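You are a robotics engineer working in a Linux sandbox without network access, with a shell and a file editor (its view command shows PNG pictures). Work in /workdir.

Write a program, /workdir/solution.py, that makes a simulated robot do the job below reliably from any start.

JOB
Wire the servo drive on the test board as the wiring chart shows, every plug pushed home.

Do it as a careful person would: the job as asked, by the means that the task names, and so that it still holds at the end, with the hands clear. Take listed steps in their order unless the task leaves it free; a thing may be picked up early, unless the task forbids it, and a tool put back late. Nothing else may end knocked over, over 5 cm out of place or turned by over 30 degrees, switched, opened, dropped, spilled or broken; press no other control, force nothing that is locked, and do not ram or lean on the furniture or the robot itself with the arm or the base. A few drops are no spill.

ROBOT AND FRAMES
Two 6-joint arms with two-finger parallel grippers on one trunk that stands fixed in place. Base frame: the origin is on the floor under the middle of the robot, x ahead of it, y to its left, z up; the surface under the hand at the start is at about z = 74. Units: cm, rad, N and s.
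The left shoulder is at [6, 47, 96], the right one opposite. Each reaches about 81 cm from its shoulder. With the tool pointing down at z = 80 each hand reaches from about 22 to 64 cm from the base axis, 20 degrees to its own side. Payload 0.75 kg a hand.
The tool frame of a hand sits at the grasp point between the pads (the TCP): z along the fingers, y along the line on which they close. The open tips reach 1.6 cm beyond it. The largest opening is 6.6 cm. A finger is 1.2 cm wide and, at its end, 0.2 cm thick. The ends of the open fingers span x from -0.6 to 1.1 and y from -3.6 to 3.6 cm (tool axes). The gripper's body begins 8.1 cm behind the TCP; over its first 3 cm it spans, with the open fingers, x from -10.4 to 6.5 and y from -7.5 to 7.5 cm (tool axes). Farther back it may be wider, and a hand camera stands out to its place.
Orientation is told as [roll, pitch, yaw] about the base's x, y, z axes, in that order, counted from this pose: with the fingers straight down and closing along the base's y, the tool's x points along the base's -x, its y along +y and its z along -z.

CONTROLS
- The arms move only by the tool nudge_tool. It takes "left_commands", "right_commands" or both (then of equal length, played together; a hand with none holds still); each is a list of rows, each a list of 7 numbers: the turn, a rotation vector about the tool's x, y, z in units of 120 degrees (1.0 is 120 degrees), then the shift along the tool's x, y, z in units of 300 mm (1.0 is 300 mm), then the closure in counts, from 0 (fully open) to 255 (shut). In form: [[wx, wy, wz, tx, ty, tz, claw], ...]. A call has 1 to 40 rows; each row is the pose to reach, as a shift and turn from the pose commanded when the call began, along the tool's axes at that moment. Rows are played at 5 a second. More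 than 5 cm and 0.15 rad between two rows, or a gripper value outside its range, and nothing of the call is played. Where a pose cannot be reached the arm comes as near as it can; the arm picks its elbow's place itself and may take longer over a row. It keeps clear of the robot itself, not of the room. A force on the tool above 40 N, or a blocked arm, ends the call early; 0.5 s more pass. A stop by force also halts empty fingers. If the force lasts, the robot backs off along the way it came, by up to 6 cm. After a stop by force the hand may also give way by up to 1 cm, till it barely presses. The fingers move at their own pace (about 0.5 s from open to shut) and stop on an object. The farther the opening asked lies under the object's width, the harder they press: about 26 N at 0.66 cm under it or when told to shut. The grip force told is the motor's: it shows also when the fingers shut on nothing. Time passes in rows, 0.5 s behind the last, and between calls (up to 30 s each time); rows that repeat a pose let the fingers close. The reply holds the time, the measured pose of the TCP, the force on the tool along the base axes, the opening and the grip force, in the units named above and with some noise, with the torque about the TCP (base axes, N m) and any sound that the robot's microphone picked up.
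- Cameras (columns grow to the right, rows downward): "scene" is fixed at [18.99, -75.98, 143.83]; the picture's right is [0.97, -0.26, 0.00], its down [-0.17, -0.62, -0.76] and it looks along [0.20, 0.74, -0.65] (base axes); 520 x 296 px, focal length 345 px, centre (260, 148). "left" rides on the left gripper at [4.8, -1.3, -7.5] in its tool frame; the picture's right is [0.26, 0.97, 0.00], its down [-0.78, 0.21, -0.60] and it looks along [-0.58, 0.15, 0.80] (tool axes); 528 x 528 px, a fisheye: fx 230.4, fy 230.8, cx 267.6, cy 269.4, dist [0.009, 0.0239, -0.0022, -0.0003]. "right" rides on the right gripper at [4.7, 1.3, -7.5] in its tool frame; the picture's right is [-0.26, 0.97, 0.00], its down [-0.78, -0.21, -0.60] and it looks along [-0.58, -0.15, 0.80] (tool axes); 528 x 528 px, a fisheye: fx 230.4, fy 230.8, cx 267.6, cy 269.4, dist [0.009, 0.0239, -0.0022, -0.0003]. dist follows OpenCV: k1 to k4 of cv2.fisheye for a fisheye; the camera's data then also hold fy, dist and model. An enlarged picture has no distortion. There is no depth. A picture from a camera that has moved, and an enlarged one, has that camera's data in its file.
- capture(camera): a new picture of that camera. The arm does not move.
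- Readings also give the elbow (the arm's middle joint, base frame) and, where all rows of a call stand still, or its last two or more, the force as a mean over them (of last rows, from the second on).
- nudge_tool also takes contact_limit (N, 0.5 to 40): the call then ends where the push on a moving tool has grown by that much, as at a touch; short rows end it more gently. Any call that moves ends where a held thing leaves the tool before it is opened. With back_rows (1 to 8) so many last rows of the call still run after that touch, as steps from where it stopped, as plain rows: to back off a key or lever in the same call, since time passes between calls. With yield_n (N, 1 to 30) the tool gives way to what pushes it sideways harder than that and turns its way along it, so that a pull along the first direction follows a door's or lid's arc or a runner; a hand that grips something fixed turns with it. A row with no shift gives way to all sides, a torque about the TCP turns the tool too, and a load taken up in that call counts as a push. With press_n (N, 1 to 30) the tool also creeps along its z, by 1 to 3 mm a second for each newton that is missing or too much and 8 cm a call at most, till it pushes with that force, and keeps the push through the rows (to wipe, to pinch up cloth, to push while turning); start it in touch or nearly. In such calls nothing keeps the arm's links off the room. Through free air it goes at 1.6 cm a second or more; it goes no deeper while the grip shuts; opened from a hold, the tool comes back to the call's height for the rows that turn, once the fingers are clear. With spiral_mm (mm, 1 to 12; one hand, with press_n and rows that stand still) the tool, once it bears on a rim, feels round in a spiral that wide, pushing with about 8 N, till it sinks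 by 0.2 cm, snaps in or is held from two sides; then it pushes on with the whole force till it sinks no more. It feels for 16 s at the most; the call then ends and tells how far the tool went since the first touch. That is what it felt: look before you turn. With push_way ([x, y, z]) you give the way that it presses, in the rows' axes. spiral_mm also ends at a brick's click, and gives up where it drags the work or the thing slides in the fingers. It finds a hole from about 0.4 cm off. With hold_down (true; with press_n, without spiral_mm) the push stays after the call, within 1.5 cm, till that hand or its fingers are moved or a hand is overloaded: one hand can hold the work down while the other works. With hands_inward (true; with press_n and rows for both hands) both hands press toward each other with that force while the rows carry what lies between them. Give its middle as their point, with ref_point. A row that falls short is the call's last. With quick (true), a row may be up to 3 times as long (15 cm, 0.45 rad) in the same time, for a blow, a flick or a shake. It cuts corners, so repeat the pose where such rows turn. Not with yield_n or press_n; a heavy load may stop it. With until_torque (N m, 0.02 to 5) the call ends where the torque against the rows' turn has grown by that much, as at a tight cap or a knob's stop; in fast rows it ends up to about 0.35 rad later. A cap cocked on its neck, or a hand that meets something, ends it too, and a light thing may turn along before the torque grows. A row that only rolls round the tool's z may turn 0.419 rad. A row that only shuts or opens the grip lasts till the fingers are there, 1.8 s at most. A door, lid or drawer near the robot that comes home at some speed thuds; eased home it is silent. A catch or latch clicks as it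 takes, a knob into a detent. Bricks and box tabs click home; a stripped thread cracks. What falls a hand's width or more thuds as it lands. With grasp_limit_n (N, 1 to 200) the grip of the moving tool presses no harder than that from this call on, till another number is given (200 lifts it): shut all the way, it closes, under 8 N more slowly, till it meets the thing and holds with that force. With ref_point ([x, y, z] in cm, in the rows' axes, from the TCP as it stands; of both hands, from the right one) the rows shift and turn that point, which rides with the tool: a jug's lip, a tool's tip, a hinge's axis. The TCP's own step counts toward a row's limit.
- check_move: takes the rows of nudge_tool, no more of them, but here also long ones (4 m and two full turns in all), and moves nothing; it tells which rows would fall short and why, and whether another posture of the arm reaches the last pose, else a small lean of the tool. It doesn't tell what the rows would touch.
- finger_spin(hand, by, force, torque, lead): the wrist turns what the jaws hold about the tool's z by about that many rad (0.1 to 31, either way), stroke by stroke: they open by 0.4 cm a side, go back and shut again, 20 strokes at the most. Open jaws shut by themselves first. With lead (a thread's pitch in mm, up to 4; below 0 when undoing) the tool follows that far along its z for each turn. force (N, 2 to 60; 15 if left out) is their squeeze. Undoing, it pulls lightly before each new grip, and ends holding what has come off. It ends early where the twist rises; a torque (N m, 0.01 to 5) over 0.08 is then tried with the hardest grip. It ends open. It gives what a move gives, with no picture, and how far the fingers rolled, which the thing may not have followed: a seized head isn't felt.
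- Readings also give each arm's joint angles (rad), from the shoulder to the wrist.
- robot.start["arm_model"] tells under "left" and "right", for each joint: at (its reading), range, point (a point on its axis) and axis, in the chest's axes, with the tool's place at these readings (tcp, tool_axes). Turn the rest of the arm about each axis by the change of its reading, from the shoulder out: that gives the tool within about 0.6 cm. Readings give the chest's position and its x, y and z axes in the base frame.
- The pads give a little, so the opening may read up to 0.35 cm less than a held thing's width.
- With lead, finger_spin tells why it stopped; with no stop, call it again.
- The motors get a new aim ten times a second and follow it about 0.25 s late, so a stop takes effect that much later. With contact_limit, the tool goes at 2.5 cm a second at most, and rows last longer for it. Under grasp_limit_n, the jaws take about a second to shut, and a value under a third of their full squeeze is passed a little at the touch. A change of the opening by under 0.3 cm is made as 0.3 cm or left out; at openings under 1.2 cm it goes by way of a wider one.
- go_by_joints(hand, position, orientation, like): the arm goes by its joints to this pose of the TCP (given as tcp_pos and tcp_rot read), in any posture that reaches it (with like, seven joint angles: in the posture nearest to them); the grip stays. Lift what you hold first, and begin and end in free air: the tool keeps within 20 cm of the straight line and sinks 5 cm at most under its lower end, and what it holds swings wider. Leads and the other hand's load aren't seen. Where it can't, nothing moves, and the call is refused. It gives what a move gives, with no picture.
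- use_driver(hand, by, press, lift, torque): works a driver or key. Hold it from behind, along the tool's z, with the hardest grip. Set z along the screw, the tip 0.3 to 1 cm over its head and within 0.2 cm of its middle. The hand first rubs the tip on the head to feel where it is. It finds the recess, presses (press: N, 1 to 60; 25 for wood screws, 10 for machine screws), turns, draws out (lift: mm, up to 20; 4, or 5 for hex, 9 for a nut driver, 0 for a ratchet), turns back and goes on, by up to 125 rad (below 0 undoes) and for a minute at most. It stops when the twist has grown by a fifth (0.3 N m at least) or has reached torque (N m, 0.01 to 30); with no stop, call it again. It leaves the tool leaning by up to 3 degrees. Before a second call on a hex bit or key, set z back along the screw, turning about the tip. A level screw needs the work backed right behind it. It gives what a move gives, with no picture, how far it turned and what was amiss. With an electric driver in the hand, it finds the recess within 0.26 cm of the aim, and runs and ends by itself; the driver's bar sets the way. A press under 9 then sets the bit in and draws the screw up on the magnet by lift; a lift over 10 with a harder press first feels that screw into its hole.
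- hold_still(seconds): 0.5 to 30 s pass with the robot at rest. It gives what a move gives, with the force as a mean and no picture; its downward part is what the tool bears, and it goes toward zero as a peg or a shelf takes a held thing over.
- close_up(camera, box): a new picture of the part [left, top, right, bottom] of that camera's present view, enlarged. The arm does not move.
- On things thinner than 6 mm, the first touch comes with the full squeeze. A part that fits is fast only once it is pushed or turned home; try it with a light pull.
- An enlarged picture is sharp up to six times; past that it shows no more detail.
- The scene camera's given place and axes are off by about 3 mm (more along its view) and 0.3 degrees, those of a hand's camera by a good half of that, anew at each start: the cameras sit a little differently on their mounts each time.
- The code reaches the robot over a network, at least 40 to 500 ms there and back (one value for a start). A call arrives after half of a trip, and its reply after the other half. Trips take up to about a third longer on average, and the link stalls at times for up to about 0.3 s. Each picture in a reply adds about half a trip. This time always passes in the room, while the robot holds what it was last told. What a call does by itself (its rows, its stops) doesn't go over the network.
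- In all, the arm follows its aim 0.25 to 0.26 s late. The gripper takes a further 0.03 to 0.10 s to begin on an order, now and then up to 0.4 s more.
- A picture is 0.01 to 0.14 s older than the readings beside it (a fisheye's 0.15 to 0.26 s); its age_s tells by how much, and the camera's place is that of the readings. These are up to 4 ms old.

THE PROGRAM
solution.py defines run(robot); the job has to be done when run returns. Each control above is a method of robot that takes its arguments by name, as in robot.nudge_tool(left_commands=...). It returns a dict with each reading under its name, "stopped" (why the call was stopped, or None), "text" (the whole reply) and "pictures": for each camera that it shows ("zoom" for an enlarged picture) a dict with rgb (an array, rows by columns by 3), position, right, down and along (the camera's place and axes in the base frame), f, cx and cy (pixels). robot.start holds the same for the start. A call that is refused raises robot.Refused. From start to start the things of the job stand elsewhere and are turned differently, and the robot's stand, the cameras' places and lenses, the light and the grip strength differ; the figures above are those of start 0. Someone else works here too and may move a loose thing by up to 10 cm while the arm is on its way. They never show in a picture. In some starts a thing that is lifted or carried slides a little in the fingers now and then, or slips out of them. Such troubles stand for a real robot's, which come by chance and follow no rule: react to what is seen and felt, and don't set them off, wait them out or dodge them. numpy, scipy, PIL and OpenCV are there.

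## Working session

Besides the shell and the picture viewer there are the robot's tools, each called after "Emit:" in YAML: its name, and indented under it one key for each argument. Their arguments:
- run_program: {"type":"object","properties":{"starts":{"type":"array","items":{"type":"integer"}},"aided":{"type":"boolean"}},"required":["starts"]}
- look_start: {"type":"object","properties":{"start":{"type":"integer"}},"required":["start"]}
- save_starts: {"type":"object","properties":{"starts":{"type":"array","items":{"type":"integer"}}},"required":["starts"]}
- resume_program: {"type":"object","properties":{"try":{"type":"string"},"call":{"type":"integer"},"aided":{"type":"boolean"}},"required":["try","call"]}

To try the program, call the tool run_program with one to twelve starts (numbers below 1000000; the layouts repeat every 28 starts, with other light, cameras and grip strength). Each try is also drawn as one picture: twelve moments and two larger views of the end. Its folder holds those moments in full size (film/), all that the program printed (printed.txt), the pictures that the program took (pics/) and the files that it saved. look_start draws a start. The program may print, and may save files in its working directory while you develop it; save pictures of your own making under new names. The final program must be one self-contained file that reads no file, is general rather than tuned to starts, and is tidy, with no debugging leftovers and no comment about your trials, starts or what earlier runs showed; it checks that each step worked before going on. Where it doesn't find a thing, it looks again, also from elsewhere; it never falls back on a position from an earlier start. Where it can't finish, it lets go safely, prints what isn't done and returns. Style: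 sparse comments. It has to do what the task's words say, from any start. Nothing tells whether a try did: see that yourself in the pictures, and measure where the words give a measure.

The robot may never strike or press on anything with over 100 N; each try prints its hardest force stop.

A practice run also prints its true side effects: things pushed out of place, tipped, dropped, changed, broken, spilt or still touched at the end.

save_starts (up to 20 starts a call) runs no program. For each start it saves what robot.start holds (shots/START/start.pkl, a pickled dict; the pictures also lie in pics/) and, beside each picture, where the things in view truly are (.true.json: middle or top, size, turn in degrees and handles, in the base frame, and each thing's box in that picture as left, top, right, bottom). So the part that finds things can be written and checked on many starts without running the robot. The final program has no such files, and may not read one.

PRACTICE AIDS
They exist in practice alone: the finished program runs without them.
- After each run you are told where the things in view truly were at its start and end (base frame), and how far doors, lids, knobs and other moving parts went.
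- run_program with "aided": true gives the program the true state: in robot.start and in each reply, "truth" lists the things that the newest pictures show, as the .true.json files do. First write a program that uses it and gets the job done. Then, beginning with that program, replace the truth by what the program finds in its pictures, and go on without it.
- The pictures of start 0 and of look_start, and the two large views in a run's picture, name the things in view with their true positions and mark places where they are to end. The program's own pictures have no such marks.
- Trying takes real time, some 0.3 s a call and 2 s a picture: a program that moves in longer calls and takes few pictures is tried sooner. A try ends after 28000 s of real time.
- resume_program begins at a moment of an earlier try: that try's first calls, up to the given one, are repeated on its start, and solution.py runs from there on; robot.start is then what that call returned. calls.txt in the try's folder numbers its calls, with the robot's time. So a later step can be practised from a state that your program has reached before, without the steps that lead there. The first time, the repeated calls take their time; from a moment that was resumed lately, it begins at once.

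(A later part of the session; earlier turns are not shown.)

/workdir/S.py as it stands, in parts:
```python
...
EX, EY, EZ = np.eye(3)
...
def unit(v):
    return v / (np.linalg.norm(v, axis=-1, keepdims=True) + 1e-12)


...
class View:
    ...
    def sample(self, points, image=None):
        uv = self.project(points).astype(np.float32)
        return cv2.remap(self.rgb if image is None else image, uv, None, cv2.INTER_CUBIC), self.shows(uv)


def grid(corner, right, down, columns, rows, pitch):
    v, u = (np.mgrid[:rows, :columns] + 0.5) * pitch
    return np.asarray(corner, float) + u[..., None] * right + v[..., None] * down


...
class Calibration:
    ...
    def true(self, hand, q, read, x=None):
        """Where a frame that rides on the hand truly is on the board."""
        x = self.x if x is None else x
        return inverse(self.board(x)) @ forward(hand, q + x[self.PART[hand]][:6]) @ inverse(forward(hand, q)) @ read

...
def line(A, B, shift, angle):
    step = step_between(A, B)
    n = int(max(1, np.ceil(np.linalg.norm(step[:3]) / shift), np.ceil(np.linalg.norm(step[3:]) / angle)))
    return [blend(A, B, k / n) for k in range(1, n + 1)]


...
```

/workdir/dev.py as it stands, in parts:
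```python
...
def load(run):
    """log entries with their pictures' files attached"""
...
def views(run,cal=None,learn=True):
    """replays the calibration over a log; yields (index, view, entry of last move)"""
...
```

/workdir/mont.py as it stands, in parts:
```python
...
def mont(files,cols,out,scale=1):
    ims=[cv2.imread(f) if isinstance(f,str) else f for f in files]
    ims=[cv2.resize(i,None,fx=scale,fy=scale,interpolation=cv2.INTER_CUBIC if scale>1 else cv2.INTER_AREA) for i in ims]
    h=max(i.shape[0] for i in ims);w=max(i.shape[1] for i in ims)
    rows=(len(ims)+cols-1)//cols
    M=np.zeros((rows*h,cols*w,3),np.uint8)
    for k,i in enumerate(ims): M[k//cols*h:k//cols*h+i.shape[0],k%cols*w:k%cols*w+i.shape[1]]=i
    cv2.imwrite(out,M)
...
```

```bash
cd /workdir && cat src/d_plugs.py devlog.py lib1.py exp.py mkstate.py dev.py
```

```text
# ---------------------------------------------------------------- plugs

BODY, TIP = 3.2, 1.0
# Width and height, or the diameter, of each plug's body and of its tip.
SHAPES = {"black": ((2.2, 1.5), (1.8, 0.85)), "yellow": ((1.6, 1.4), (1.2, 0.65)),
          "blue": ((1.6,), (0.95,)), "green": ((1.6,), (0.95,)), "red": ((1.6,), (0.55,))}
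TABLE_RGB = np.array([125.0, 145.0, 120.0])
TABLE_AREA = grid((-1.0, 38.0, TABLE), -EY, -EX, 162, 51, 0.5)


def prism(size, rear, front, bevel):
    """Corners of a box or cylinder along x, with bevelled edges."""
    if len(size) == 1:
        circle = np.stack([f(np.arange(20) * np.pi / 10) for f in (np.cos, np.sin)], -1)
        ends, middle = circle * (size[0] / 2 - bevel), circle * size[0] / 2
    else:
        square, half = np.array([[1, 1], [1, -1], [-1, -1], [-1, 1]]), np.array(size) / 2
        ends, middle = square * (half - bevel), np.r_[square * (half - [bevel, 0]), square * (half - [0, bevel])]
    return np.array([(x, *p) for x, ring in ((rear, ends), (rear + bevel, middle), (front - bevel, middle), (front, ends))
                     for p in ring])


BODIES = {colour: prism(body, -BODY / 2, BODY / 2, 0.06 * len(body)) for colour, (body, _) in SHAPES.items()}
TIPS = {colour: prism(tip, BODY / 2, BODY / 2 + TIP, 0.03) for colour, (_, tip) in SHAPES.items()}


def ramp(value, low, high):
    return np.clip((value - low) / (high - low), 0, 1).astype(np.float32)


def table_gains(view):
    """Colour gains that give the table its standard colour; None if too little of it shows."""
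    rgb, inside = view.sample(TABLE_AREA)
    seen = rgb[inside & view.past_fingers(TABLE_AREA)].astype(float) + 1
    if len(seen) < 300:
        return None
    return TABLE_RGB / np.median(seen / seen[:, 1:2], axis=0) / np.percentile(seen[:, 1], 60)


def colour_maps(rgb, gains):
    """For each colour, how much every pixel looks like it (0 to 1)."""
    r, g, b = np.moveaxis(cv2.GaussianBlur(rgb * gains.astype(np.float32), (0, 0), 0.6), -1, 0)
    total = r + g + b + 20
    tint = cv2.GaussianBlur((g - (r + b) / 2) / total, (0, 0), 0.8)
    spread = (np.maximum(np.maximum(r, g), b) - np.minimum(np.minimum(r, g), b)) / total
    like = cv2.resize(ramp(np.abs(tint - 0.06), 0.035, 0.02) * ramp(spread, 0.16, 0.12) * ramp(g, 40, 80), (66, 66),
                      interpolation=cv2.INTER_AREA)
    small = cv2.resize(g, (66, 66), interpolation=cv2.INTER_AREA)
    level = cv2.GaussianBlur(like ** 2 * small, (0, 0), 3) + 0.002 * TABLE_RGB[1]
    light = g / cv2.resize(level / (cv2.GaussianBlur(like ** 2, (0, 0), 3) + 0.002), g.shape[::-1])
    return {"red": ramp((r - np.maximum(g, b)) / total, 0.0, 0.33),
            "yellow": ramp((np.minimum(r, g) - b) / total, 0.03, 0.22) * ramp(light, 0.3, 0.6),
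            "green": ramp((g - np.maximum(r, b)) / total, 0.06, 0.21),
            "blue": ramp((b - np.maximum(r, g)) / total, -0.03, 0.2),
            "black": ramp(light, 1.0, 0.72) * ramp(tint, 0.06, 0.02) * ramp(spread, 0.2, 0.1),
            "white": ramp((r - g) / total, -0.04, -0.012) * ramp(light, 0.8, 1.0) * ramp(spread, 0.18, 0.11)}


def fit_plug(view, colour, T, spread, reach, with_tip=False):
    """Refines a plug's pose on the board from its outline; also returns the share of it that agrees."""
    start = inverse(view.T) @ T
    free = np.flatnonzero(spread)

    def place(x):
        step = np.zeros(6)
        step[free] = x
        return stepped(start, step)

    def edges_of(x):
        here = place(x)
        points, normals = hull_points(view, here, BODIES[colour], 64)
        boot = view.pixels(apply(here, prism((0.85,), -BODY / 2 - 3, -BODY / 2, 0)))
        keep = ~within(view.pixels(apply(here, points)), boot)
        groups = [(view, view.maps[colour], place, points[keep], normals[keep])]
        if with_tip:
            points, normals = hull_points(view, here, TIPS[colour], 48)
            keep = ~within(view.pixels(apply(here, points)), view.pixels(apply(here, BODIES[colour])))
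            if keep.sum() > 3:
                groups.append((view, view.maps["white"], place, points[keep], normals[keep]))
        return groups

    x, agreement = fit_outline(edges_of, np.asarray(spread)[free], np.repeat(np.geomspace(reach, 0.07, 5), 2))
    return view.T @ place(x), agreement


def within(uv, corners):
    outline = cv2.convexHull(corners.astype(np.float32))
    return np.array([cv2.pointPolygonTest(outline, (float(u), float(v)), False) >= 0 for u, v in uv])


def lying(colour, x, y, yaw):
    return frame(turn(EZ * yaw), [x, y, TABLE + SHAPES[colour][0][-1] / 2])


def patch(xs, ys):
    return np.array([(x, y, 0.0) for x in xs for y in ys])


def plug_scores(view, colour, poses):
    """How well a plug at each pose explains the colours: on its body and boot, and not round it."""
    half = SHAPES[colour][0][0] / 2

    def mean(image, points):
        uv = view.project(np.einsum("nij,kj->nki", poses[:, :3, :3], points) + poses[:, None, :3, 3])
        return cv2.remap(image, uv.astype(np.float32), None, cv2.INTER_LINEAR).mean(1)

    own, top = view.maps[colour], 0.35 * EZ
    body = mean(own, patch(np.linspace(-1.3, 1.3, 7), np.array([-1, 0, 1]) * (half - 0.25)))
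    boot = mean(own, patch([-2.0, -2.4, -2.9], [0]))
    flanks = mean(own, patch([-1.2, 0, 1.2], [-half - 0.8, half + 0.8]))
    behind = mean(own, patch([-2.6, -3.1], [-0.8, 0.8]))
    tip = patch([2.2, 2.5], [-0.35, 0, 0.35]) + top * (len(SHAPES[colour][0]) - 1)
    score = body + 0.3 * (boot - 1) - 0.5 * flanks - 0.3 * behind - 0.4 * mean(own, tip)
    if len(SHAPES[colour][0]) == 2:
        score += (0.5 if colour == "black" else 0.2) * (mean(view.maps["white"], tip) - 0.8)
    return score


def find_plugs(view, colour):
    """Plugs of this colour that lie on the table: score and pose, the best first."""
    pitch = 0.2
    area = grid((-0.4, 37.8, TABLE + 0.8), -EY, -EX, 402, 130, pitch)
    own, inside = view.sample(area, view.maps[colour])
    usable = inside & view.past_fingers(area) & (np.linalg.norm(area - view.T[:3, 3], axis=-1) < 1.7 * (view.T[2, 3] - TABLE))
    disc = cv2.getStructuringElement(cv2.MORPH_ELLIPSE, (9, 9)).astype(np.float32)
    thick = cv2.filter2D(np.clip(own, 0, 1) * usable, -1, disc / disc.sum(), borderType=cv2.BORDER_CONSTANT)
    found = []
    for _ in range(8):
        _, best, _, (u, v) = cv2.minMaxLoc(thick)
        if best < 0.42:
            break
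        cv2.circle(thick, (u, v), 13, 0, -1)
        x, y, _ = area[v, u]
        poses = np.array([stepped(lying(colour, x, y, yaw), [along, across, 0, 0, 0, 0])
                          for yaw in np.arange(32) * np.pi / 16
                          for along in np.arange(-1.2, 1.3, 0.3) for across in (-0.3, 0, 0.3)])
        T = poses[np.argmax(plug_scores(view, colour, poses))]
        T, agreement = fit_plug(view, colour, T, [0.4, 0.4, 0.08, 0, 0, 0.2], 0.4)
        score = plug_scores(view, colour, T[None])[0] + 0.5 * (agreement - 0.7)
        ends = apply(T, patch([-2.6, 2.6], [-1, 1]))
        if score > 0.3 and (view.shows(view.project(ends)) & view.past_fingers(ends)).all():
            found.append((score, T))
    return distinct(found)


def distinct(found):
    kept = []
    for score, T in sorted(found, key=lambda item: -item[0]):
        if all(np.linalg.norm(T[:2, 3] - other[:2, 3]) > 1.5 + 1.2 * (score < 0.55) for _, other in kept):
            kept.append((score, T))
    return kept
import pickle
class Logged:
    def __init__(s,robot):
        s.r=robot;s.Refused=robot.Refused;s.start=robot.start;s.log=[];s.add('start',{},robot.start)
    def add(s,name,kw,r):
        e={k:v for k,v in r.items() if k!='pictures'}
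        e['pictures']={c:{k:v for k,v in p.items() if k!='rgb'} for c,p in r.get('pictures',{}).items()}
        s.log.append((name,kw,e))
        if 'truth' in r: s.truth=r['truth']
    def note(s,**kw): s.log.append(('note',kw,{}))
    def __getattr__(s,name):
        def f(**kw):
            r=getattr(s.r,name)(**kw);s.add(name,kw,r);return r
        return f
    def save(s): pickle.dump(s.log,open('log.pkl','wb'))
OUT=open('o.txt','w')
def say(*a): print(*a,file=OUT,flush=True)
np.set_printoptions(precision=2,suppress=True,linewidth=200)
def run(robot):
    robot=Logged(robot)
    try: main(robot)
    finally: robot.save()
def spot(cal,X,y,Z):
    B=cal.board();return np.array([X,(y-B[1,3]-B[1,0]*X)/B[1,1],Z])
def calibrate(robot):
    cal=Calibration();A={h:Arm(robot,h,cal) for h in SIDE}
    for h,a in A.items():
        sh=seat_shift(View(robot.start['pictures'][h],h,None),read_pose(robot.start,h));say('seat',sh)
        if sh is not None: cal.set_seat(h,sh)
        a.jump(inverse(cal.board())@tool_pose([30,32*a.side,98],0,0.3))
    for h,a in A.items():
        a.move(inverse(cal.board())@tool_pose([31,8*a.side-3,94],0,0.9),settle=2);v=a.look()
        say('acq',cal.acquire(v),cal.x[:4])
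        for X,y,Z,yaw,lean in ((-14,5,10,0,0.8),(-12,10,7,0,0.45),(-15,18,9,0.8,0.45),(-13,18,9,-0.9,0.45),(-8,32,20,0,0)):
            a.travel(tool_pose(spot(cal,X,y*a.side,Z),yaw*a.side,lean),7,settle=2);v=a.look();say(h,len(cal.observe(v)))
    say(cal.x[4:16],'\n',cal.x[16:],'\n',np.sqrt(np.diag(cal.P))[4:16]*10)
    return cal,A
def grasp_pose(P,lean,gap=0.0):
    yaw=np.arctan2(P[1,0],P[0,0]);p=P[:3,3]-0.3*np.array([np.cos(yaw),np.sin(yaw),0])
    return tool_pose([p[0],p[1],TABLE+gap+1.6*np.cos(lean)+np.sin(lean)],yaw,lean)
def pick(a,col,P,lean=0.45):
    a.claw=claw_for(SHAPES[col][0][0]+1.3)
    a.travel(shifted(grasp_pose(P,lean),4.5*EZ),7,settle=2);v=a.look()
    P2,q=fit_plug(v,col,P,[0.5,0.5,0.1,0,0.03,0.2],0.7);say('close',step_between(P,P2),q)
    G=grasp_pose(P2,lean);e=a.pose()[:3,3]-G[:3,3];say('hover err',e)
    a.move(G,shift=1.5);say('down err',step_between(G,a.pose()),a.pose()[2,3]-G[2,3],a.force())
    a.grip(0);say('grip',a.width(),a.reply[a.hand+'_gripper_force'],a.force())
    held=inverse(a.pose())@P2;say('held0',held[:3,3])
    held=frame(inverse(tool_pose([0,0,0],0,lean))[:3,:3],held[:3,3]*[1,0,1])
    held=in_hand(a,col,held)
    a.move(shifted(G,6*EZ),settle=2)
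    return in_hand(a,col,held)
def in_hand(a,col,held):
    T=a.pose();v=a.look(a.last.pixels(apply(inverse(a.last.seat)@held,[0.3,0,0])),68)
    P,q=fit_plug(v,col,T@held,[0.4,0.06,0.3,0.03*(len(SHAPES[col][0])-1),0.1,0.03],0.5,len(SHAPES[col][0])==2)
    h=inverse(T)@P;say('in hand',step_between(held,h),round(q,2),'z',P[2,3]-TABLE,'axis',P[:3,0],a.width());a.robot.note(col=col,P=inverse(v.T)@P);return h
def state(cal,A,**kw):
    pickle.dump(dict(x=cal.x,P=cal.P,arms={h:(a.aim,a.claw,a.way,a.gains) for h,a in A.items()},**kw),open('state.pkl','wb'))
def restore(robot):
    st=pickle.loads(base64.b64decode(STATE));cal=Calibration();cal.x,cal.P=st['x'],st['P'];A={h:Arm(robot,h,cal) for h in SIDE}
    for h,a in A.items(): a.aim,a.claw,a.way,a.gains=st['arms'][h]
    return cal,A,st
def extra(a): return [l for l in a.reply['text'].split('\n') if not l.startswith(('left','right','chest','t:','truth'))]
K=np.array([100,250,270,100,230,16.])
def loaded(a,T,point,F):
    q=a.cal.joints(a.hand,T);p=apply(inverse(T),point);Fb=a.cal.board()[:3,:3]@F
    _,J=slopes(lambda q:apply(forward(a.hand,q),p)/100,q)
    return forward(a.hand,q-a.lag(q,a.way)+J.T@Fb/K)
def main(robot):
    cal,A,st=restore(robot);a=A['left'];col='black';Y=25.87;held=st['held'];off=st['off'];a.look()
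    def at(X,dy=0,dz=0): return frame(np.eye(3),[X-2.6,Y+dy,dz])@inverse(held)
    def tip(): return apply(a.pose()@held,[2.6,0,0])-[0,Y,0]
    def tell(w): say(w,tip(),turn_of((a.pose()@held)[:3,:3]),a.force(),a.reply['stopped'] and 'STOP',[e for e in extra(a) if 'stop' not in e])
    def tr():
        r=robot.capture(camera='left');say([(t['centre'],t['yaw'],t['tilt'],t['foot_top_z']) for t in r['truth'] if t['name']=='black plug'][0])
    a.move(shifted(at(0.2),off),shift=0.3);tell('in');dz=0
    for F in (2,4,6,8,10,12,14,16,18,20,22,24,26,28,30):
        st=a.play([loaded(a,shifted(at(max(0.3,tip()[0]),0,dz),off),np.array([0,Y,0]),F*EX)]*2);tell(F);dz-=0.7*tip()[2]
        if F in(10,20): tr()
        if st or np.linalg.norm(a.force())>37: break
    tr();a.look(np.array([265,240]),68);X0=tip()[0]
    a.play([loaded(a,shifted(at(X0),off),np.array([0,Y,0]),0*EX)]*2);tell('relax')
    for X in np.arange(X0-0.3,-2.2,-0.2):
        a.move(at(X));tell(round(X,2))
    tr()
    a.move(shifted(at(-3),[0,-5,1]),settle=2);v=a.look();a.look(v.project([0,20.87,0]),44)
import sys,base64
open('state.py','w').write('STATE=%r\n'%base64.b64encode(open(f'runs/{sys.argv[1]}/state.pkl','rb').read()))
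import pickle,glob,json,cv2,numpy as np
from kin import *
from mont import mont
np.set_printoptions(precision=3,suppress=True,linewidth=200)
def load(run):
    """log entries with their pictures' files attached"""
    log=pickle.load(open(run+'/log.pkl','rb'))
    files=sorted(glob.glob(run+'/pics/*.png'),key=lambda f:int(f.split('/')[-1].split('_')[0]))
    later=[f for f in files if not f.split('/')[-1].startswith('000_')];k=0
    for name,kw,e in log:
        for c,p in e.get('pictures',{}).items():
            if name=='start': p['file']=f'{run}/pics/000_{c}.png'
            else:
                p['file']=later[k] if k<len(later) else None;k+=1
                assert p['file'] is None or p['file'].endswith(c+'.png'),(p['file'],c)
    return log
def withrgb(p):
    return dict(p,rgb=cv2.imread(p['file'])[:,:,::-1].copy())
class Cam:
    def __init__(s,p):
        s.p=np.array(p['position'],float);R=np.array([p['right'],p['down'],p['along']],float).T
        u,_,v=np.linalg.svd(R);s.R=u@v
        s.f=np.array([p['f'],p.get('fy',p['f'])]);s.c=np.array([p['cx'],p['cy']])-0.5
        s.k=np.array(p['dist']) if p.get('model')=='fisheye' else None
    def proj(s,P,R=None,p=None):
        X=(np.asarray(P)-(s.p if p is None else p))@(s.R if R is None else R)
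        if s.k is None: return X[...,:2]/np.maximum(X[...,2:],1e-6)*s.f+s.c
        r=np.hypot(X[...,0],X[...,1])+1e-12;t=np.arctan2(r,X[...,2]);t2=t*t
        d=t*(1+t2*(s.k[0]+t2*(s.k[1]+t2*(s.k[2]+t2*s.k[3]))))
        return X[...,:2]*(d/r)[...,None]*s.f+s.c
    def ray(s,uv):
        m=(np.asarray(uv,float)-s.c)/s.f
        if s.k is None: X=np.concatenate([m,np.ones(m.shape[:-1]+(1,))],-1)
        else:
            d=np.linalg.norm(m,axis=-1)+1e-12;t=d.copy()
            for _ in range(8):
                t2=t*t;t=d/(1+t2*(s.k[0]+t2*(s.k[1]+t2*(s.k[2]+t2*s.k[3]))))
            X=np.concatenate([m*(np.sin(t)/d)[...,None],np.cos(t)[...,None]],-1)
        return X/np.linalg.norm(X,axis=-1,keepdims=True)@s.R.T
def views(run,cal=None,learn=True):
    """replays the calibration over a log; yields (index, view, entry of last move)"""
    import S
    log=load(run);cal=cal or S.Calibration();last=None;out=[];got=False
    for i,(n,kw,e) in enumerate(log):
        if 'left_tcp_pos' in e: last=e
        if n in('capture','close_up') and kw['camera']!='scene':
            h=kw['camera'];p=list(e['pictures'].values())[0]
            q=S.joints_for(h,S.read_pose(last,h));v=S.View(withrgb(p),h,q,last[h+'_gripper_width']);v.file=p['file'];v.tool=S.read_pose(last,h);v.truth=e.get('truth');v.last=last
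            if n=='capture':
                if not got: got=cal.acquire(v);v.n=99
                else: v.n=len(cal.observe(v,learn))
            else: v.T=out[-1].T if np.allclose(out[-1].read,v.read,atol=0.02) else cal.camera(v);v.n=-1
            out.append(v)
    return cal,out
def chain(run):
    """(hand, commanded q, measured q, wrench, entry) for each move"""
    import S
    from scipy.spatial.transform import Rotation
    log=load(run);aim={h:S.read_pose(log[0][2],h) for h in S.SIDE};out=[]
    for n,kw,e in log:
        if n=='go_by_joints': aim[kw['hand']]=S.frame(Rotation.from_euler('xyz',kw['orientation']).as_matrix()@S.DOWN,kw['position'])
        if n=='nudge_tool':
            for h in S.SIDE:
                if h+'_commands' in kw:
                    r=np.array(kw[h+'_commands'][-1]);aim[h]=S.stepped(aim[h],np.r_[r[3:6]*30,r[:3]*2*np.pi/3])
                    if e['stopped']: aim[h]=S.read_pose(e,h)
                    out.append((h,S.joints_for(h,aim[h]),S.joints_for(h,S.read_pose(e,h)),np.r_[e[h+'_ft_force'],e[h+'_moment']],e))
    return out
def jac(h,q):
    import S
    T=S.forward(h,q);return np.array([np.r_[(S.forward(h,q+1e-5*d)[:3,3]-T[:3,3])/100,S.turn_of(S.forward(h,q+1e-5*d)[:3,:3]@T[:3,:3].T)]/1e-5 for d in np.eye(6)]).T
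def overlays(run,scale=0.6):
    """zooms followed by a note with P (camera frame) and col"""
    import S
    log=load(run);ims=[];p=None
    for n,kw,e in log:
        if n in('close_up','capture'): p=list(e['pictures'].values())[0]
        if n=='note' and 'P' in kw and 'col' in kw and p['file']:
            v=S.View(withrgb(p),'left',None);im=(255*(v.rgb[:,:,::-1]/255.)**0.7).astype(np.uint8).copy()
            for C,c in ((S.BODIES,(255,0,255)),(S.TIPS,(0,0,255))):
                for u in v.pixels(S.apply(kw['P'],S.hull_points(v,kw['P'],C[kw['col']],50)[0])): cv2.circle(im,tuple(int(round(a)) for a in u),1+(n!='capture' and v.k is None),c,-1)
            cv2.putText(im,p['file'].split('/')[-1][:4]+' '+str(kw.get('txt','')),(5,25),0,0.8,(0,255,255),2)
            ims.append(cv2.resize(im,None,fx=scale,fy=scale,interpolation=cv2.INTER_AREA))
    return ims
```

View /workdir/start0/pics/000_scene.png

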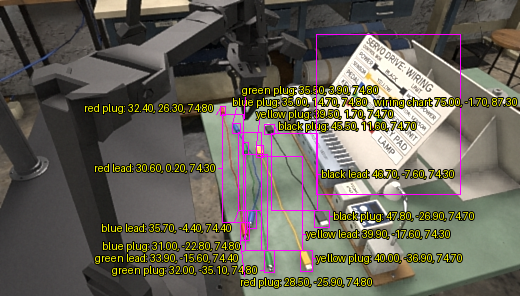

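```bash
cd /workdir && cat mont.py g2.py exp0.py; ls v | head -80; ls runs; ls runs/012_start0 runs/012_start0/pics; cat runs/012_start0/o.txt | head -60; python3 -c "
import json;d=json.load(open('shots/0/pics/000_scene.true.json'));print(json.dumps(d)[:5000])"
```

```text
import sys,cv2,numpy as np
def mont(files,cols,out,scale=1):
    ims=[cv2.imread(f) if isinstance(f,str) else f for f in files]
    ims=[cv2.resize(i,None,fx=scale,fy=scale,interpolation=cv2.INTER_CUBIC if scale>1 else cv2.INTER_AREA) for i in ims]
    h=max(i.shape[0] for i in ims);w=max(i.shape[1] for i in ims)
    rows=(len(ims)+cols-1)//cols
    M=np.zeros((rows*h,cols*w,3),np.uint8)
    for k,i in enumerate(ims): M[k//cols*h:k//cols*h+i.shape[0],k%cols*w:k%cols*w+i.shape[1]]=i
    cv2.imwrite(out,M)
if __name__=='__main__':
    mont(sys.argv[4:],int(sys.argv[2]),sys.argv[1],float(sys.argv[3]))
from dev import *
from S import *
import time
V=[v for v in pickle.load(open('startviews.pkl','rb')) if v.n>=8];ims=[];t=time.time()
BGR=dict(black=(0,0,0),yellow=(0,255,255),blue=(255,100,0),green=(0,255,0),red=(0,0,255))
for v in V:
    v.seat=inverse(v.tool)@v.read;v.opening=6.6;g=table_gains(v);v.maps=colour_maps(v.rgb,g)
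    area=grid([3,41,TABLE+.8],-EY,-EX,520,195,0.165)
    im,ins=v.sample(area);im=np.clip(im*g,0,255).astype(np.uint8)[:,:,::-1].copy();im[~v.past_fingers(area)]//=2;row=[]
    for c in SHAPES:
        for sc,T in find_plugs(v,c):
            px=lambda p:tuple(int(a) for a in ((41-p[1])/.165,(3-p[0])/.165))
            cv2.polylines(im,[np.array([px(p) for p in apply(T,[[-1.6,1.4,0],[1.6,1.4,0],[3.2,0,0],[1.6,-1.4,0],[-1.6,-1.4,0]])])],True,BGR[c],1)
            cv2.putText(im,f'{sc:.2f}',px(T[:3,3]+[1.8,2,0]),0,0.35,(255,255,255));row.append(f'{c[:3]}{sc:.2f}')
    cv2.putText(im,f'{v.s}',(5,15),0,0.5,(255,255,255));ims.append(im)
print((time.time()-t)/len(V))
mont(ims[:18],3,'v/a.png');mont(ims[18:],3,'v/b.png')
def main(robot):
    cal=Calibration();A={h:Arm(robot,h,cal) for h in SIDE};B=inverse(cal.board())
    A['right'].jump(B@tool_pose([25,-50,90],0,0.0))
    a=A['left'];a.jump(B@tool_pose([35,10,100],0,0));sp=robot.start['pictures']['scene']
    p=np.array([38,2,92.]);ray=unit(p+[0,0,6]-np.array(sp['position']))
    z=unit(-EZ+ray*ray[2])
    for R in (np.c_[np.cross(ray,z),ray,z],np.c_[-ray,np.cross(z,-ray),z]):
        a.move(B@frame(R,p),settle=2)
        for o in (3.0,):
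            a.grip(o);v=View(sp,'left',None);T=read_pose(a.reply,'left');uv=v.project(apply(T,[0,0,-7]),v.read)
            r=robot.close_up(camera='scene',box=[int(uv[0]-60),int(uv[1]-50),int(uv[0]+60),int(uv[1]+50)]);robot.note(T=T)
a.png
b.png
c.png
003_start0
004_start1
004_start10
004_start11
004_start12
004_start2
004_start3
004_start4
004_start5
004_start6
004_start7
004_start8
004_start9
005_start0
006_start0
006_start28
007_start0
008_start0
009_start0
010_start0
011_start0
012_start0
013_start0
014_start0
runs/012_start0:
calls.txt
film
film.png
log.pkl
o.txt
pics
printed.txt
solution.py
state.pkl

runs/012_start0/pics:
000_left.json
000_left.png
000_right.json
000_right.png
000_scene.json
000_scene.png
005_left.json
005_left.png
008_left.json
008_left.png
010_left.json
010_left.png
013_left.json
013_left.png
016_left.json
016_left.png
018_left.json
018_left.png
021_right.json
021_right.png
024_right.json
024_right.png
026_right.json
026_right.png
029_right.json
029_right.png
032_right.json
032_right.png
034_right.json
034_right.png
035_left.json
035_left.png
038_left.json
038_left.png
041_zoom.json
041_zoom.png
044_zoom.json
044_zoom.png
047_zoom.json
047_zoom.png
048_left.json
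048_left.png
064_left.json
064_left.png
065_zoom.json
065_zoom.png
080_left.json
080_left.png
081_zoom.json
081_zoom.png
085_left.json
085_left.png
087_left.json
087_left.png
088_zoom.json
088_zoom.png
seat [ 0.26  0.23 -0.08]
seat [-0.05  0.11  0.48]
acq True [53.35 -5.19 78.2   0.04]
left 24
left 5
left 0
left 10
left 10
acq True [52.39 -6.8  78.19 -0.  ]
right 23
right 9
right 13
right 15
right 19
[ 0.02 -0.01  0.01 -0.01 -0.04  0.    0.29  0.27 -0.05  0.   -0.   -0.  ] 
 [-0.02 -0.   -0.    0.02  0.05  0.03 -0.01  0.11  0.56  0.    0.   -0.  ] 
 [0.02 0.03 0.04 0.01 0.02 0.04 0.38 0.36 0.36 0.02 0.03 0.03]
[(np.float32(0.70600426), array([-6.79, 17.79, -3.45]))]
close [-0.05 -0.18  0.08  0.    0.01  0.  ] 0.6904237
hover err [-0.42  0.15  4.34]
down err [ 0.05  0.1  -0.12 -0.   -0.   -0.  ] 0.10843735079312644 [-10.02   8.16   8.2 ]
grip 2.09 26.2 [-13.38  12.21   5.4 ]
held0 [-0.26  0.02  1.12]
in hand [ 0.07  0.04 -0.1   0.   -0.01 -0.01] 0.48 z 0.7229847081214897 axis [-0.05  1.    0.01] 2.09
in hand [ 0.01  0.02 -0.01 -0.    0.01 -0.  ] 0.42 z 6.74456732085288 axis [-0.04  1.   -0.01] 2.09
in hand [-0.01 -0.02  0.02 -0.01 -0.03  0.  ] 0.46 z 4.172209301741442 axis [1.   0.   0.03] 2.09
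4 [-0.04 -0.03  0.1   0.    0.   -0.  ]
run [-0.07 -0.03  0.  ] [0. 0. 0.] [-10.2    6.75   1.4 ]
run [ 0.05  0.04 -0.06] [0. 0. 0.] [-9.5   6.86  1.9 ]
run [-0.07  0.09 -0.04] [ 0. -0. -0.] [-10.27   5.05   1.3 ]
run [ 0.1  -0.06  0.03] [-0.  0.  0.] [-10.69   6.15   1.1 ]
run [-0.02  0.01 -0.11] [ 0. -0.  0.] [-9.8   7.16  0.7 ]
run [-0.03  0.06  0.02] [0. 0. 0.] [-10.49   6.05   1.4 ]
in hand [ 0.01  0.02  0.01 -0.   -0.01 -0.  ] 0.39 z 4.2311687017873085 axis [1.   0.   0.01] 2.09
calls 51
-0.15 [-0.15  0.05  0.05] [-10.7    6.85   1.4 ] None []
0.05 [0.08 0.07 0.05] [-10.09   6.46   1.6 ] None []
0.25 [ 0.21 -0.03  0.06] [-11.59   6.43   1.8 ] None []
0.45 [ 0.26 -0.06  0.06] [-13.71   7.8    3.4 ] None []
0.65 [ 0.26 -0.04  0.03] [-17.24   9.55   5.5 ] None []
0.85 [ 0.5   0.   -0.06] [-12.29   6.22   5.1 ] None []
1.05 [ 0.64  0.   -0.07] [-22.06  11.19   7.3 ] None []
1.25 [ 0.66 -0.01 -0.12] [-23.99  13.36   6.9 ] None []
1.45 [ 0.73 -0.03 -0.24] [-25.8   14.03   8.1 ] None []
1.65 [ 0.77 -0.03 -0.36] [-28.31  14.6    8.9 ] None []
1.85 [ 0.8  -0.03 -0.41] [-30.62  14.86   9.3 ] None []
2.05 [ 0.83 -0.05 -0.49] [-33.04  16.43  10.9 ] None []
in hand [-0.15  0.02  0.18 -0.   -0.04  0.01] 0.29 z 3.9639818337211707 axis [1.   0.02 0.02] 2.13
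30 25 1.5707963267948966 every row is in reach
30 0 1.5707963267948966 left hand would fall short: row 1, 2 (row 1: joint 2 at its end (1 is at the shoulder); short by 0.4 cm and 0.017 rad; no clear posture reaches the last pose from here; it does with the tool turned by
30 10 0 every row is in reach
27 25 1.5707963267948966 every row is in reach
27 0 1.5707963267948966 every row is in reach
27 10 0 left hand would fall short: row 2 (row 2: the arm would meet the robot's body; short by 3.3 cm and 0.0 rad; no clear posture reaches the last pose from here; it does with the tool turned by [-0.175, 0
24 25 1.5707963267948966 left hand would fall short: row 2 (row 2: the arm would meet the robot's body; short by 1.8 cm and 0.0 rad; no clear posture reaches the last pose from here; it does with the tool turned by [-0.192, 0
24 0 1.5707963267948966 left hand would fall short: row 2 (row 2: the arm would meet the robot's body; short by 1.8 cm and 0.0 rad; no clear posture reaches the last pose from here; it does with the tool turned by [-0.192, 0
24 10 0 left hand would fall short: row 2 (row 2: the arm would meet the robot's body; short by 4.0 cm and 0.0 rad; no clear posture reaches the last pose from here; it does with the tool turned by [0.0, 0.52
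22 25 1.5707963267948966 left hand would fall short: row 2 (row 2: the arm would meet the robot's body; short by 4.5 cm and 0.0 rad; no clear posture reaches the last pose from here; it does with the tool turned by [-0.367, 0
22 0 1.5707963267948966 left hand would fall short: row 2 (row 2: the arm would meet the robot's body; short by 4.5 cm and 0.0 rad; no clear posture reaches the last pose from here; it does with the tool turned by [-0.367, 0
22 10 0 left hand would fall short: row 2 (row 2: the arm would meet the robot's body; short by 5.0 cm and 0.0 rad; no clear posture reaches the last pose from here)
{"time_s": 0.0, "things": [{"name": "black lead", "centre": [46.7, -7.6, 74.3], "corners": [[47.7, -24.6, 74.7], [45.7, 9.3, 74.7], [45.7, 9.3, 74.7], [47.7, -24.6, 74.7]], "top_z": 74.7, "box": [271, 133, 317, 210]}, {"name": "black plug", "centre": [45.5, 11.6, 74.7], "size": [2.2, 1.5, 5.0], "yaw": 3.0, "tilt": 90, "foot_top_z": [74.0, 75.5], "box": [264, 124, 274, 134]}, {"name": "black plug", "centre": [47.8, -26.9, 74.7], "size": [2.2, 1.5, 5.0], "yaw": -177.0, "tilt": 90, "foot_top_z": [74.0, 75.5], "box": [314, 210, 329, 227]}, {"name": "yellow lead", "centre": [39.9, -17.6, 74.3], "corners": [[40.0, -34.6, 74.7], [39.6, -0.6, 74.7], [39.6, -0.6, 74.7], [40.0, -34.6, 74.7]], "top_z": 74.7, "box": [261, 156, 302, 250]}, {"name": "yellow plug", "centre": [39.5, 1.7, 74.7], "size": [1.6, 1.4, 5.0], "yaw": 1.0, "tilt": 90, "foot_top_z": [74.0, 75.4], "box": [256, 145, 263, 157]}, {"name": "yellow plug", "centre": [40.0, -36.9, 74.7], "size": [1.6, 1.4, 5.0], "yaw": -179.0, "tilt": 90, "foot_top_z": [74.0, 75.4], "box": [300, 250, 312, 271]}, {"name": "blue lead", "centre": [35.7, -4.4, 74.4], "corners": [[35.3, 12.4, 74.8], [35.3, 12.4, 74.8], [31.9, -20.6, 74.8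], [31.9, -20.6, 74.8]], "top_z": 74.8, "box": [238, 132, 261, 210]}, {"name": "blue plug", "centre": [35.0, 14.7, 74.8], "size": [1.6, 1.6, 5.1], "yaw": 7.0, "tilt": 90, "foot_top_z": [73.9, 75.7], "box": [232, 123, 240, 133]}, {"name": "blue plug", "centre": [31.0, -22.8, 74.8], "size": [1.6, 1.6, 5.1], "yaw": 156.0, "tilt": 90, "foot_top_z": [73.9, 75.7], "box": [247, 210, 256, 228]}, {"name": "green lead", "centre": [33.9, -15.6, 74.4], "corners": [[35.3, 1.6, 74.8], [35.3, 1.6, 74.8], [32.2, -32.8, 74.8], [32.2, -32.8, 74.8]], "top_z": 74.8, "box": [245, 154, 267, 250]}, {"name": "green plug", "centre": [35.5, 3.9, 74.8], "size": [1.6, 1.6, 5.1], "yaw": -5.0, "tilt": 90, "foot_top_z": [73.9, 75.7], "box": [242, 142, 248, 154]}, {"name": "green plug", "centre": [32.0, -35.1, 74.8], "size": [1.6, 1.6, 5.1], "yaw": 175.0, "tilt": 90, "foot_top_z": [73.9, 75.7], "box": [264, 250, 274, 272]}, {"name": "red lead", "centre": [30.6, 0.2, 74.3], "corners": [[32.2, 23.9, 74.8], [32.2, 23.9, 74.8], [28.6, -23.6, 74.8], [28.6, -23.6, 74.8]], "top_z": 74.8, "box": [222, 114, 243, 222]}, {"name": "red plug", "centre": [32.4, 26.3, 74.8], "size": [1.6, 1.6, 5.1], "yaw": -4.0, "tilt": 90, "foot_top_z": [73.9, 75.7], "box": [220, 106, 225, 115]}, {"name": "red plug", "centre": [28.5, -25.9, 74.8], "size": [1.6, 1.6, 5.1], "yaw": 177.0, "tilt": 90, "foot_top_z": [73.9, 75.7], "box": [240, 222, 249, 240]}, {"name": "wiring chart", "centre": [75.0, -1.7, 87.3], "size": [42.0, 19.3, 26.5], "yaw": -89.0, "tilt": 0, "foot_top_z": [74.0, 100.5], "box": [316, 34, 460, 194]}]}
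```

```bash
cd /workdir && python3 - <<'E'
from dev import *
import json
ims=[]
BGR=dict(black=(0,0,0),yellow=(0,200,230),blue=(255,100,0),green=(0,160,0),red=(0,0,255))
for s in range(28):
    d=json.load(open(f'shots/{s}/pics/000_scene.true.json'))['things']
    seen={(t['name'],tuple(t['centre'])):t for c in ('scene','left','right') for t in json.load(open(f'shots/{s}/pics/000_{c}.true.json'))['things']}
    im=np.full((170,400,3),235,np.uint8);k=4
    px=lambda x,y:(int((45-y)*k),int((58-x)*k))
    cv2.line(im,px(58,0),px(15,0),(180,180,180));cv2.line(im,px(26,50),px(26,-60),(180,180,180))
    for t in seen.values():
        c=t['name'].split()[0]
        if t['name'].endswith('plug'):
            x,y,_=t['centre'];a=np.radians(t['yaw']+90)
            cv2.line(im,px(x-2*np.cos(a),y-2*np.sin(a)),px(x+2.5*np.cos(a),y+2.5*np.sin(a)),BGR[c],5)
        if t['name'].endswith('lead'):
            a,b=t['corners'][0],t['corners'][2];m=t['centre']
            cv2.polylines(im,[np.array([px(*a[:2]),px(*m[:2]),px(*b[:2])])],False,BGR[c],1)
    cv2.putText(im,str(s),(3,14),0,0.5,(0,0,0));cv2.rectangle(im,(0,0),(399,169),(0,0,0));ims.append(im)
mont(ims,4,'v/a.png')
E
```

```text
(no output)
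```

View /workdir/v/a.png

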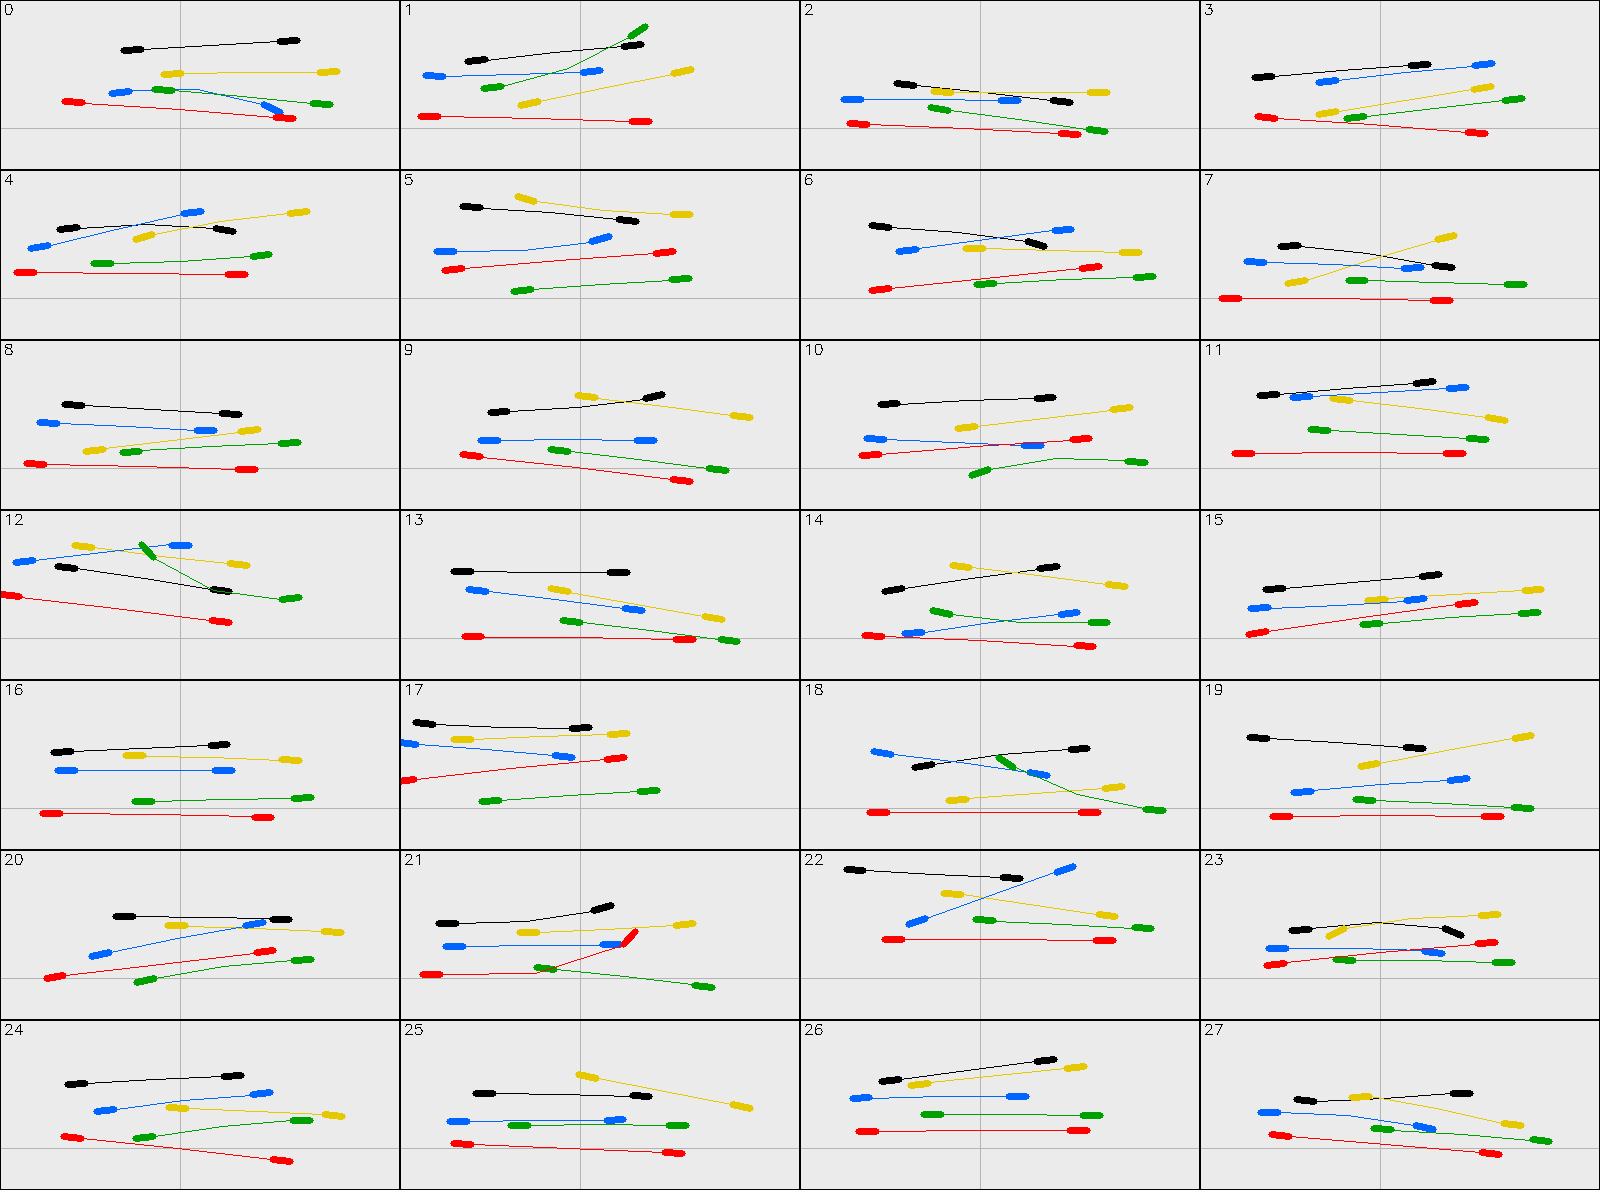

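```bash
cd /workdir && python3 - <<'E'
from dev import *
from S import *
cal,V=views('runs/012_start0')
ims=[]
for v in (V[0],V[6]):
    down=-unit(np.array([0.565,0,1.]))
    im,ins=v.sample(grid(np.array([15.2+0.565*26,35,26]),-EY,down,600,300,0.1))
    ims.append(im[:,:,::-1].copy());print(v.T[:3,3],v.n)
ims+= [cv2.resize(v.rgb[:,:,::-1],(300,300)) for v in (V[0],V[6])]
mont([np.hstack([ims[0],ims[2]]),np.hstack([ims[1],ims[3]])],1,'v/a.png')
import json
for s in range(28):
    t=[t for t in json.load(open(f'shots/{s}/pics/000_scene.true.json'))['things'] if t['name']=='wiring chart']
    print(s,[(a['centre'],a['yaw'],a['size']) for a in t],end=' ' if s%2==0 else '\n')
E
```

```text
[-31.131   9.953  17.064] 99
[-29.45   -4.073  16.934] 5
0 [([75.0, -1.7, 87.3], -89.0, [42.0, 19.3, 26.5])] 1 []
2 [([69.4, -3.9, 87.3], -89.0, [42.0, 19.3, 26.5])] 3 [([68.7, -4.0, 87.3], -88.0, [42.0, 19.3, 26.5])]
4 [] 5 []
6 [([68.7, -7.0, 87.3], -89.0, [42.0, 19.3, 26.5])] 7 []
8 [] 9 [([69.6, -13.2, 87.3], -88.0, [42.0, 19.3, 26.5])]
10 [] 11 [([73.2, 3.1, 87.3], -89.0, [42.0, 19.3, 26.5])]
12 [] 13 [([68.3, -8.6, 87.3], -90.0, [42.0, 19.3, 26.5])]
14 [([69.0, -4.0, 87.3], -89.0, [42.0, 19.3, 26.5])] 15 []
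16 [([68.9, -5.4, 87.3], -90.0, [42.0, 19.3, 26.5])] 17 [([73.1, 11.0, 87.3], -90.0, [42.0, 19.3, 26.5])]
18 [] 19 []
20 [([70.3, -5.9, 87.3], -90.0, [42.0, 19.3, 26.5])] 21 [([69.0, -4.3, 87.3], -92.0, [42.0, 19.3, 26.5])]
22 [] 23 []
24 [([68.1, -11.7, 87.3], -90.0, [42.0, 19.3, 26.5])] 25 [([69.5, -1.0, 87.3], -90.0, [42.0, 19.3, 26.5])]
26 [] 27 [([69.7, -10.4, 87.3], -90.0, [42.0, 19.3, 26.5])]
```

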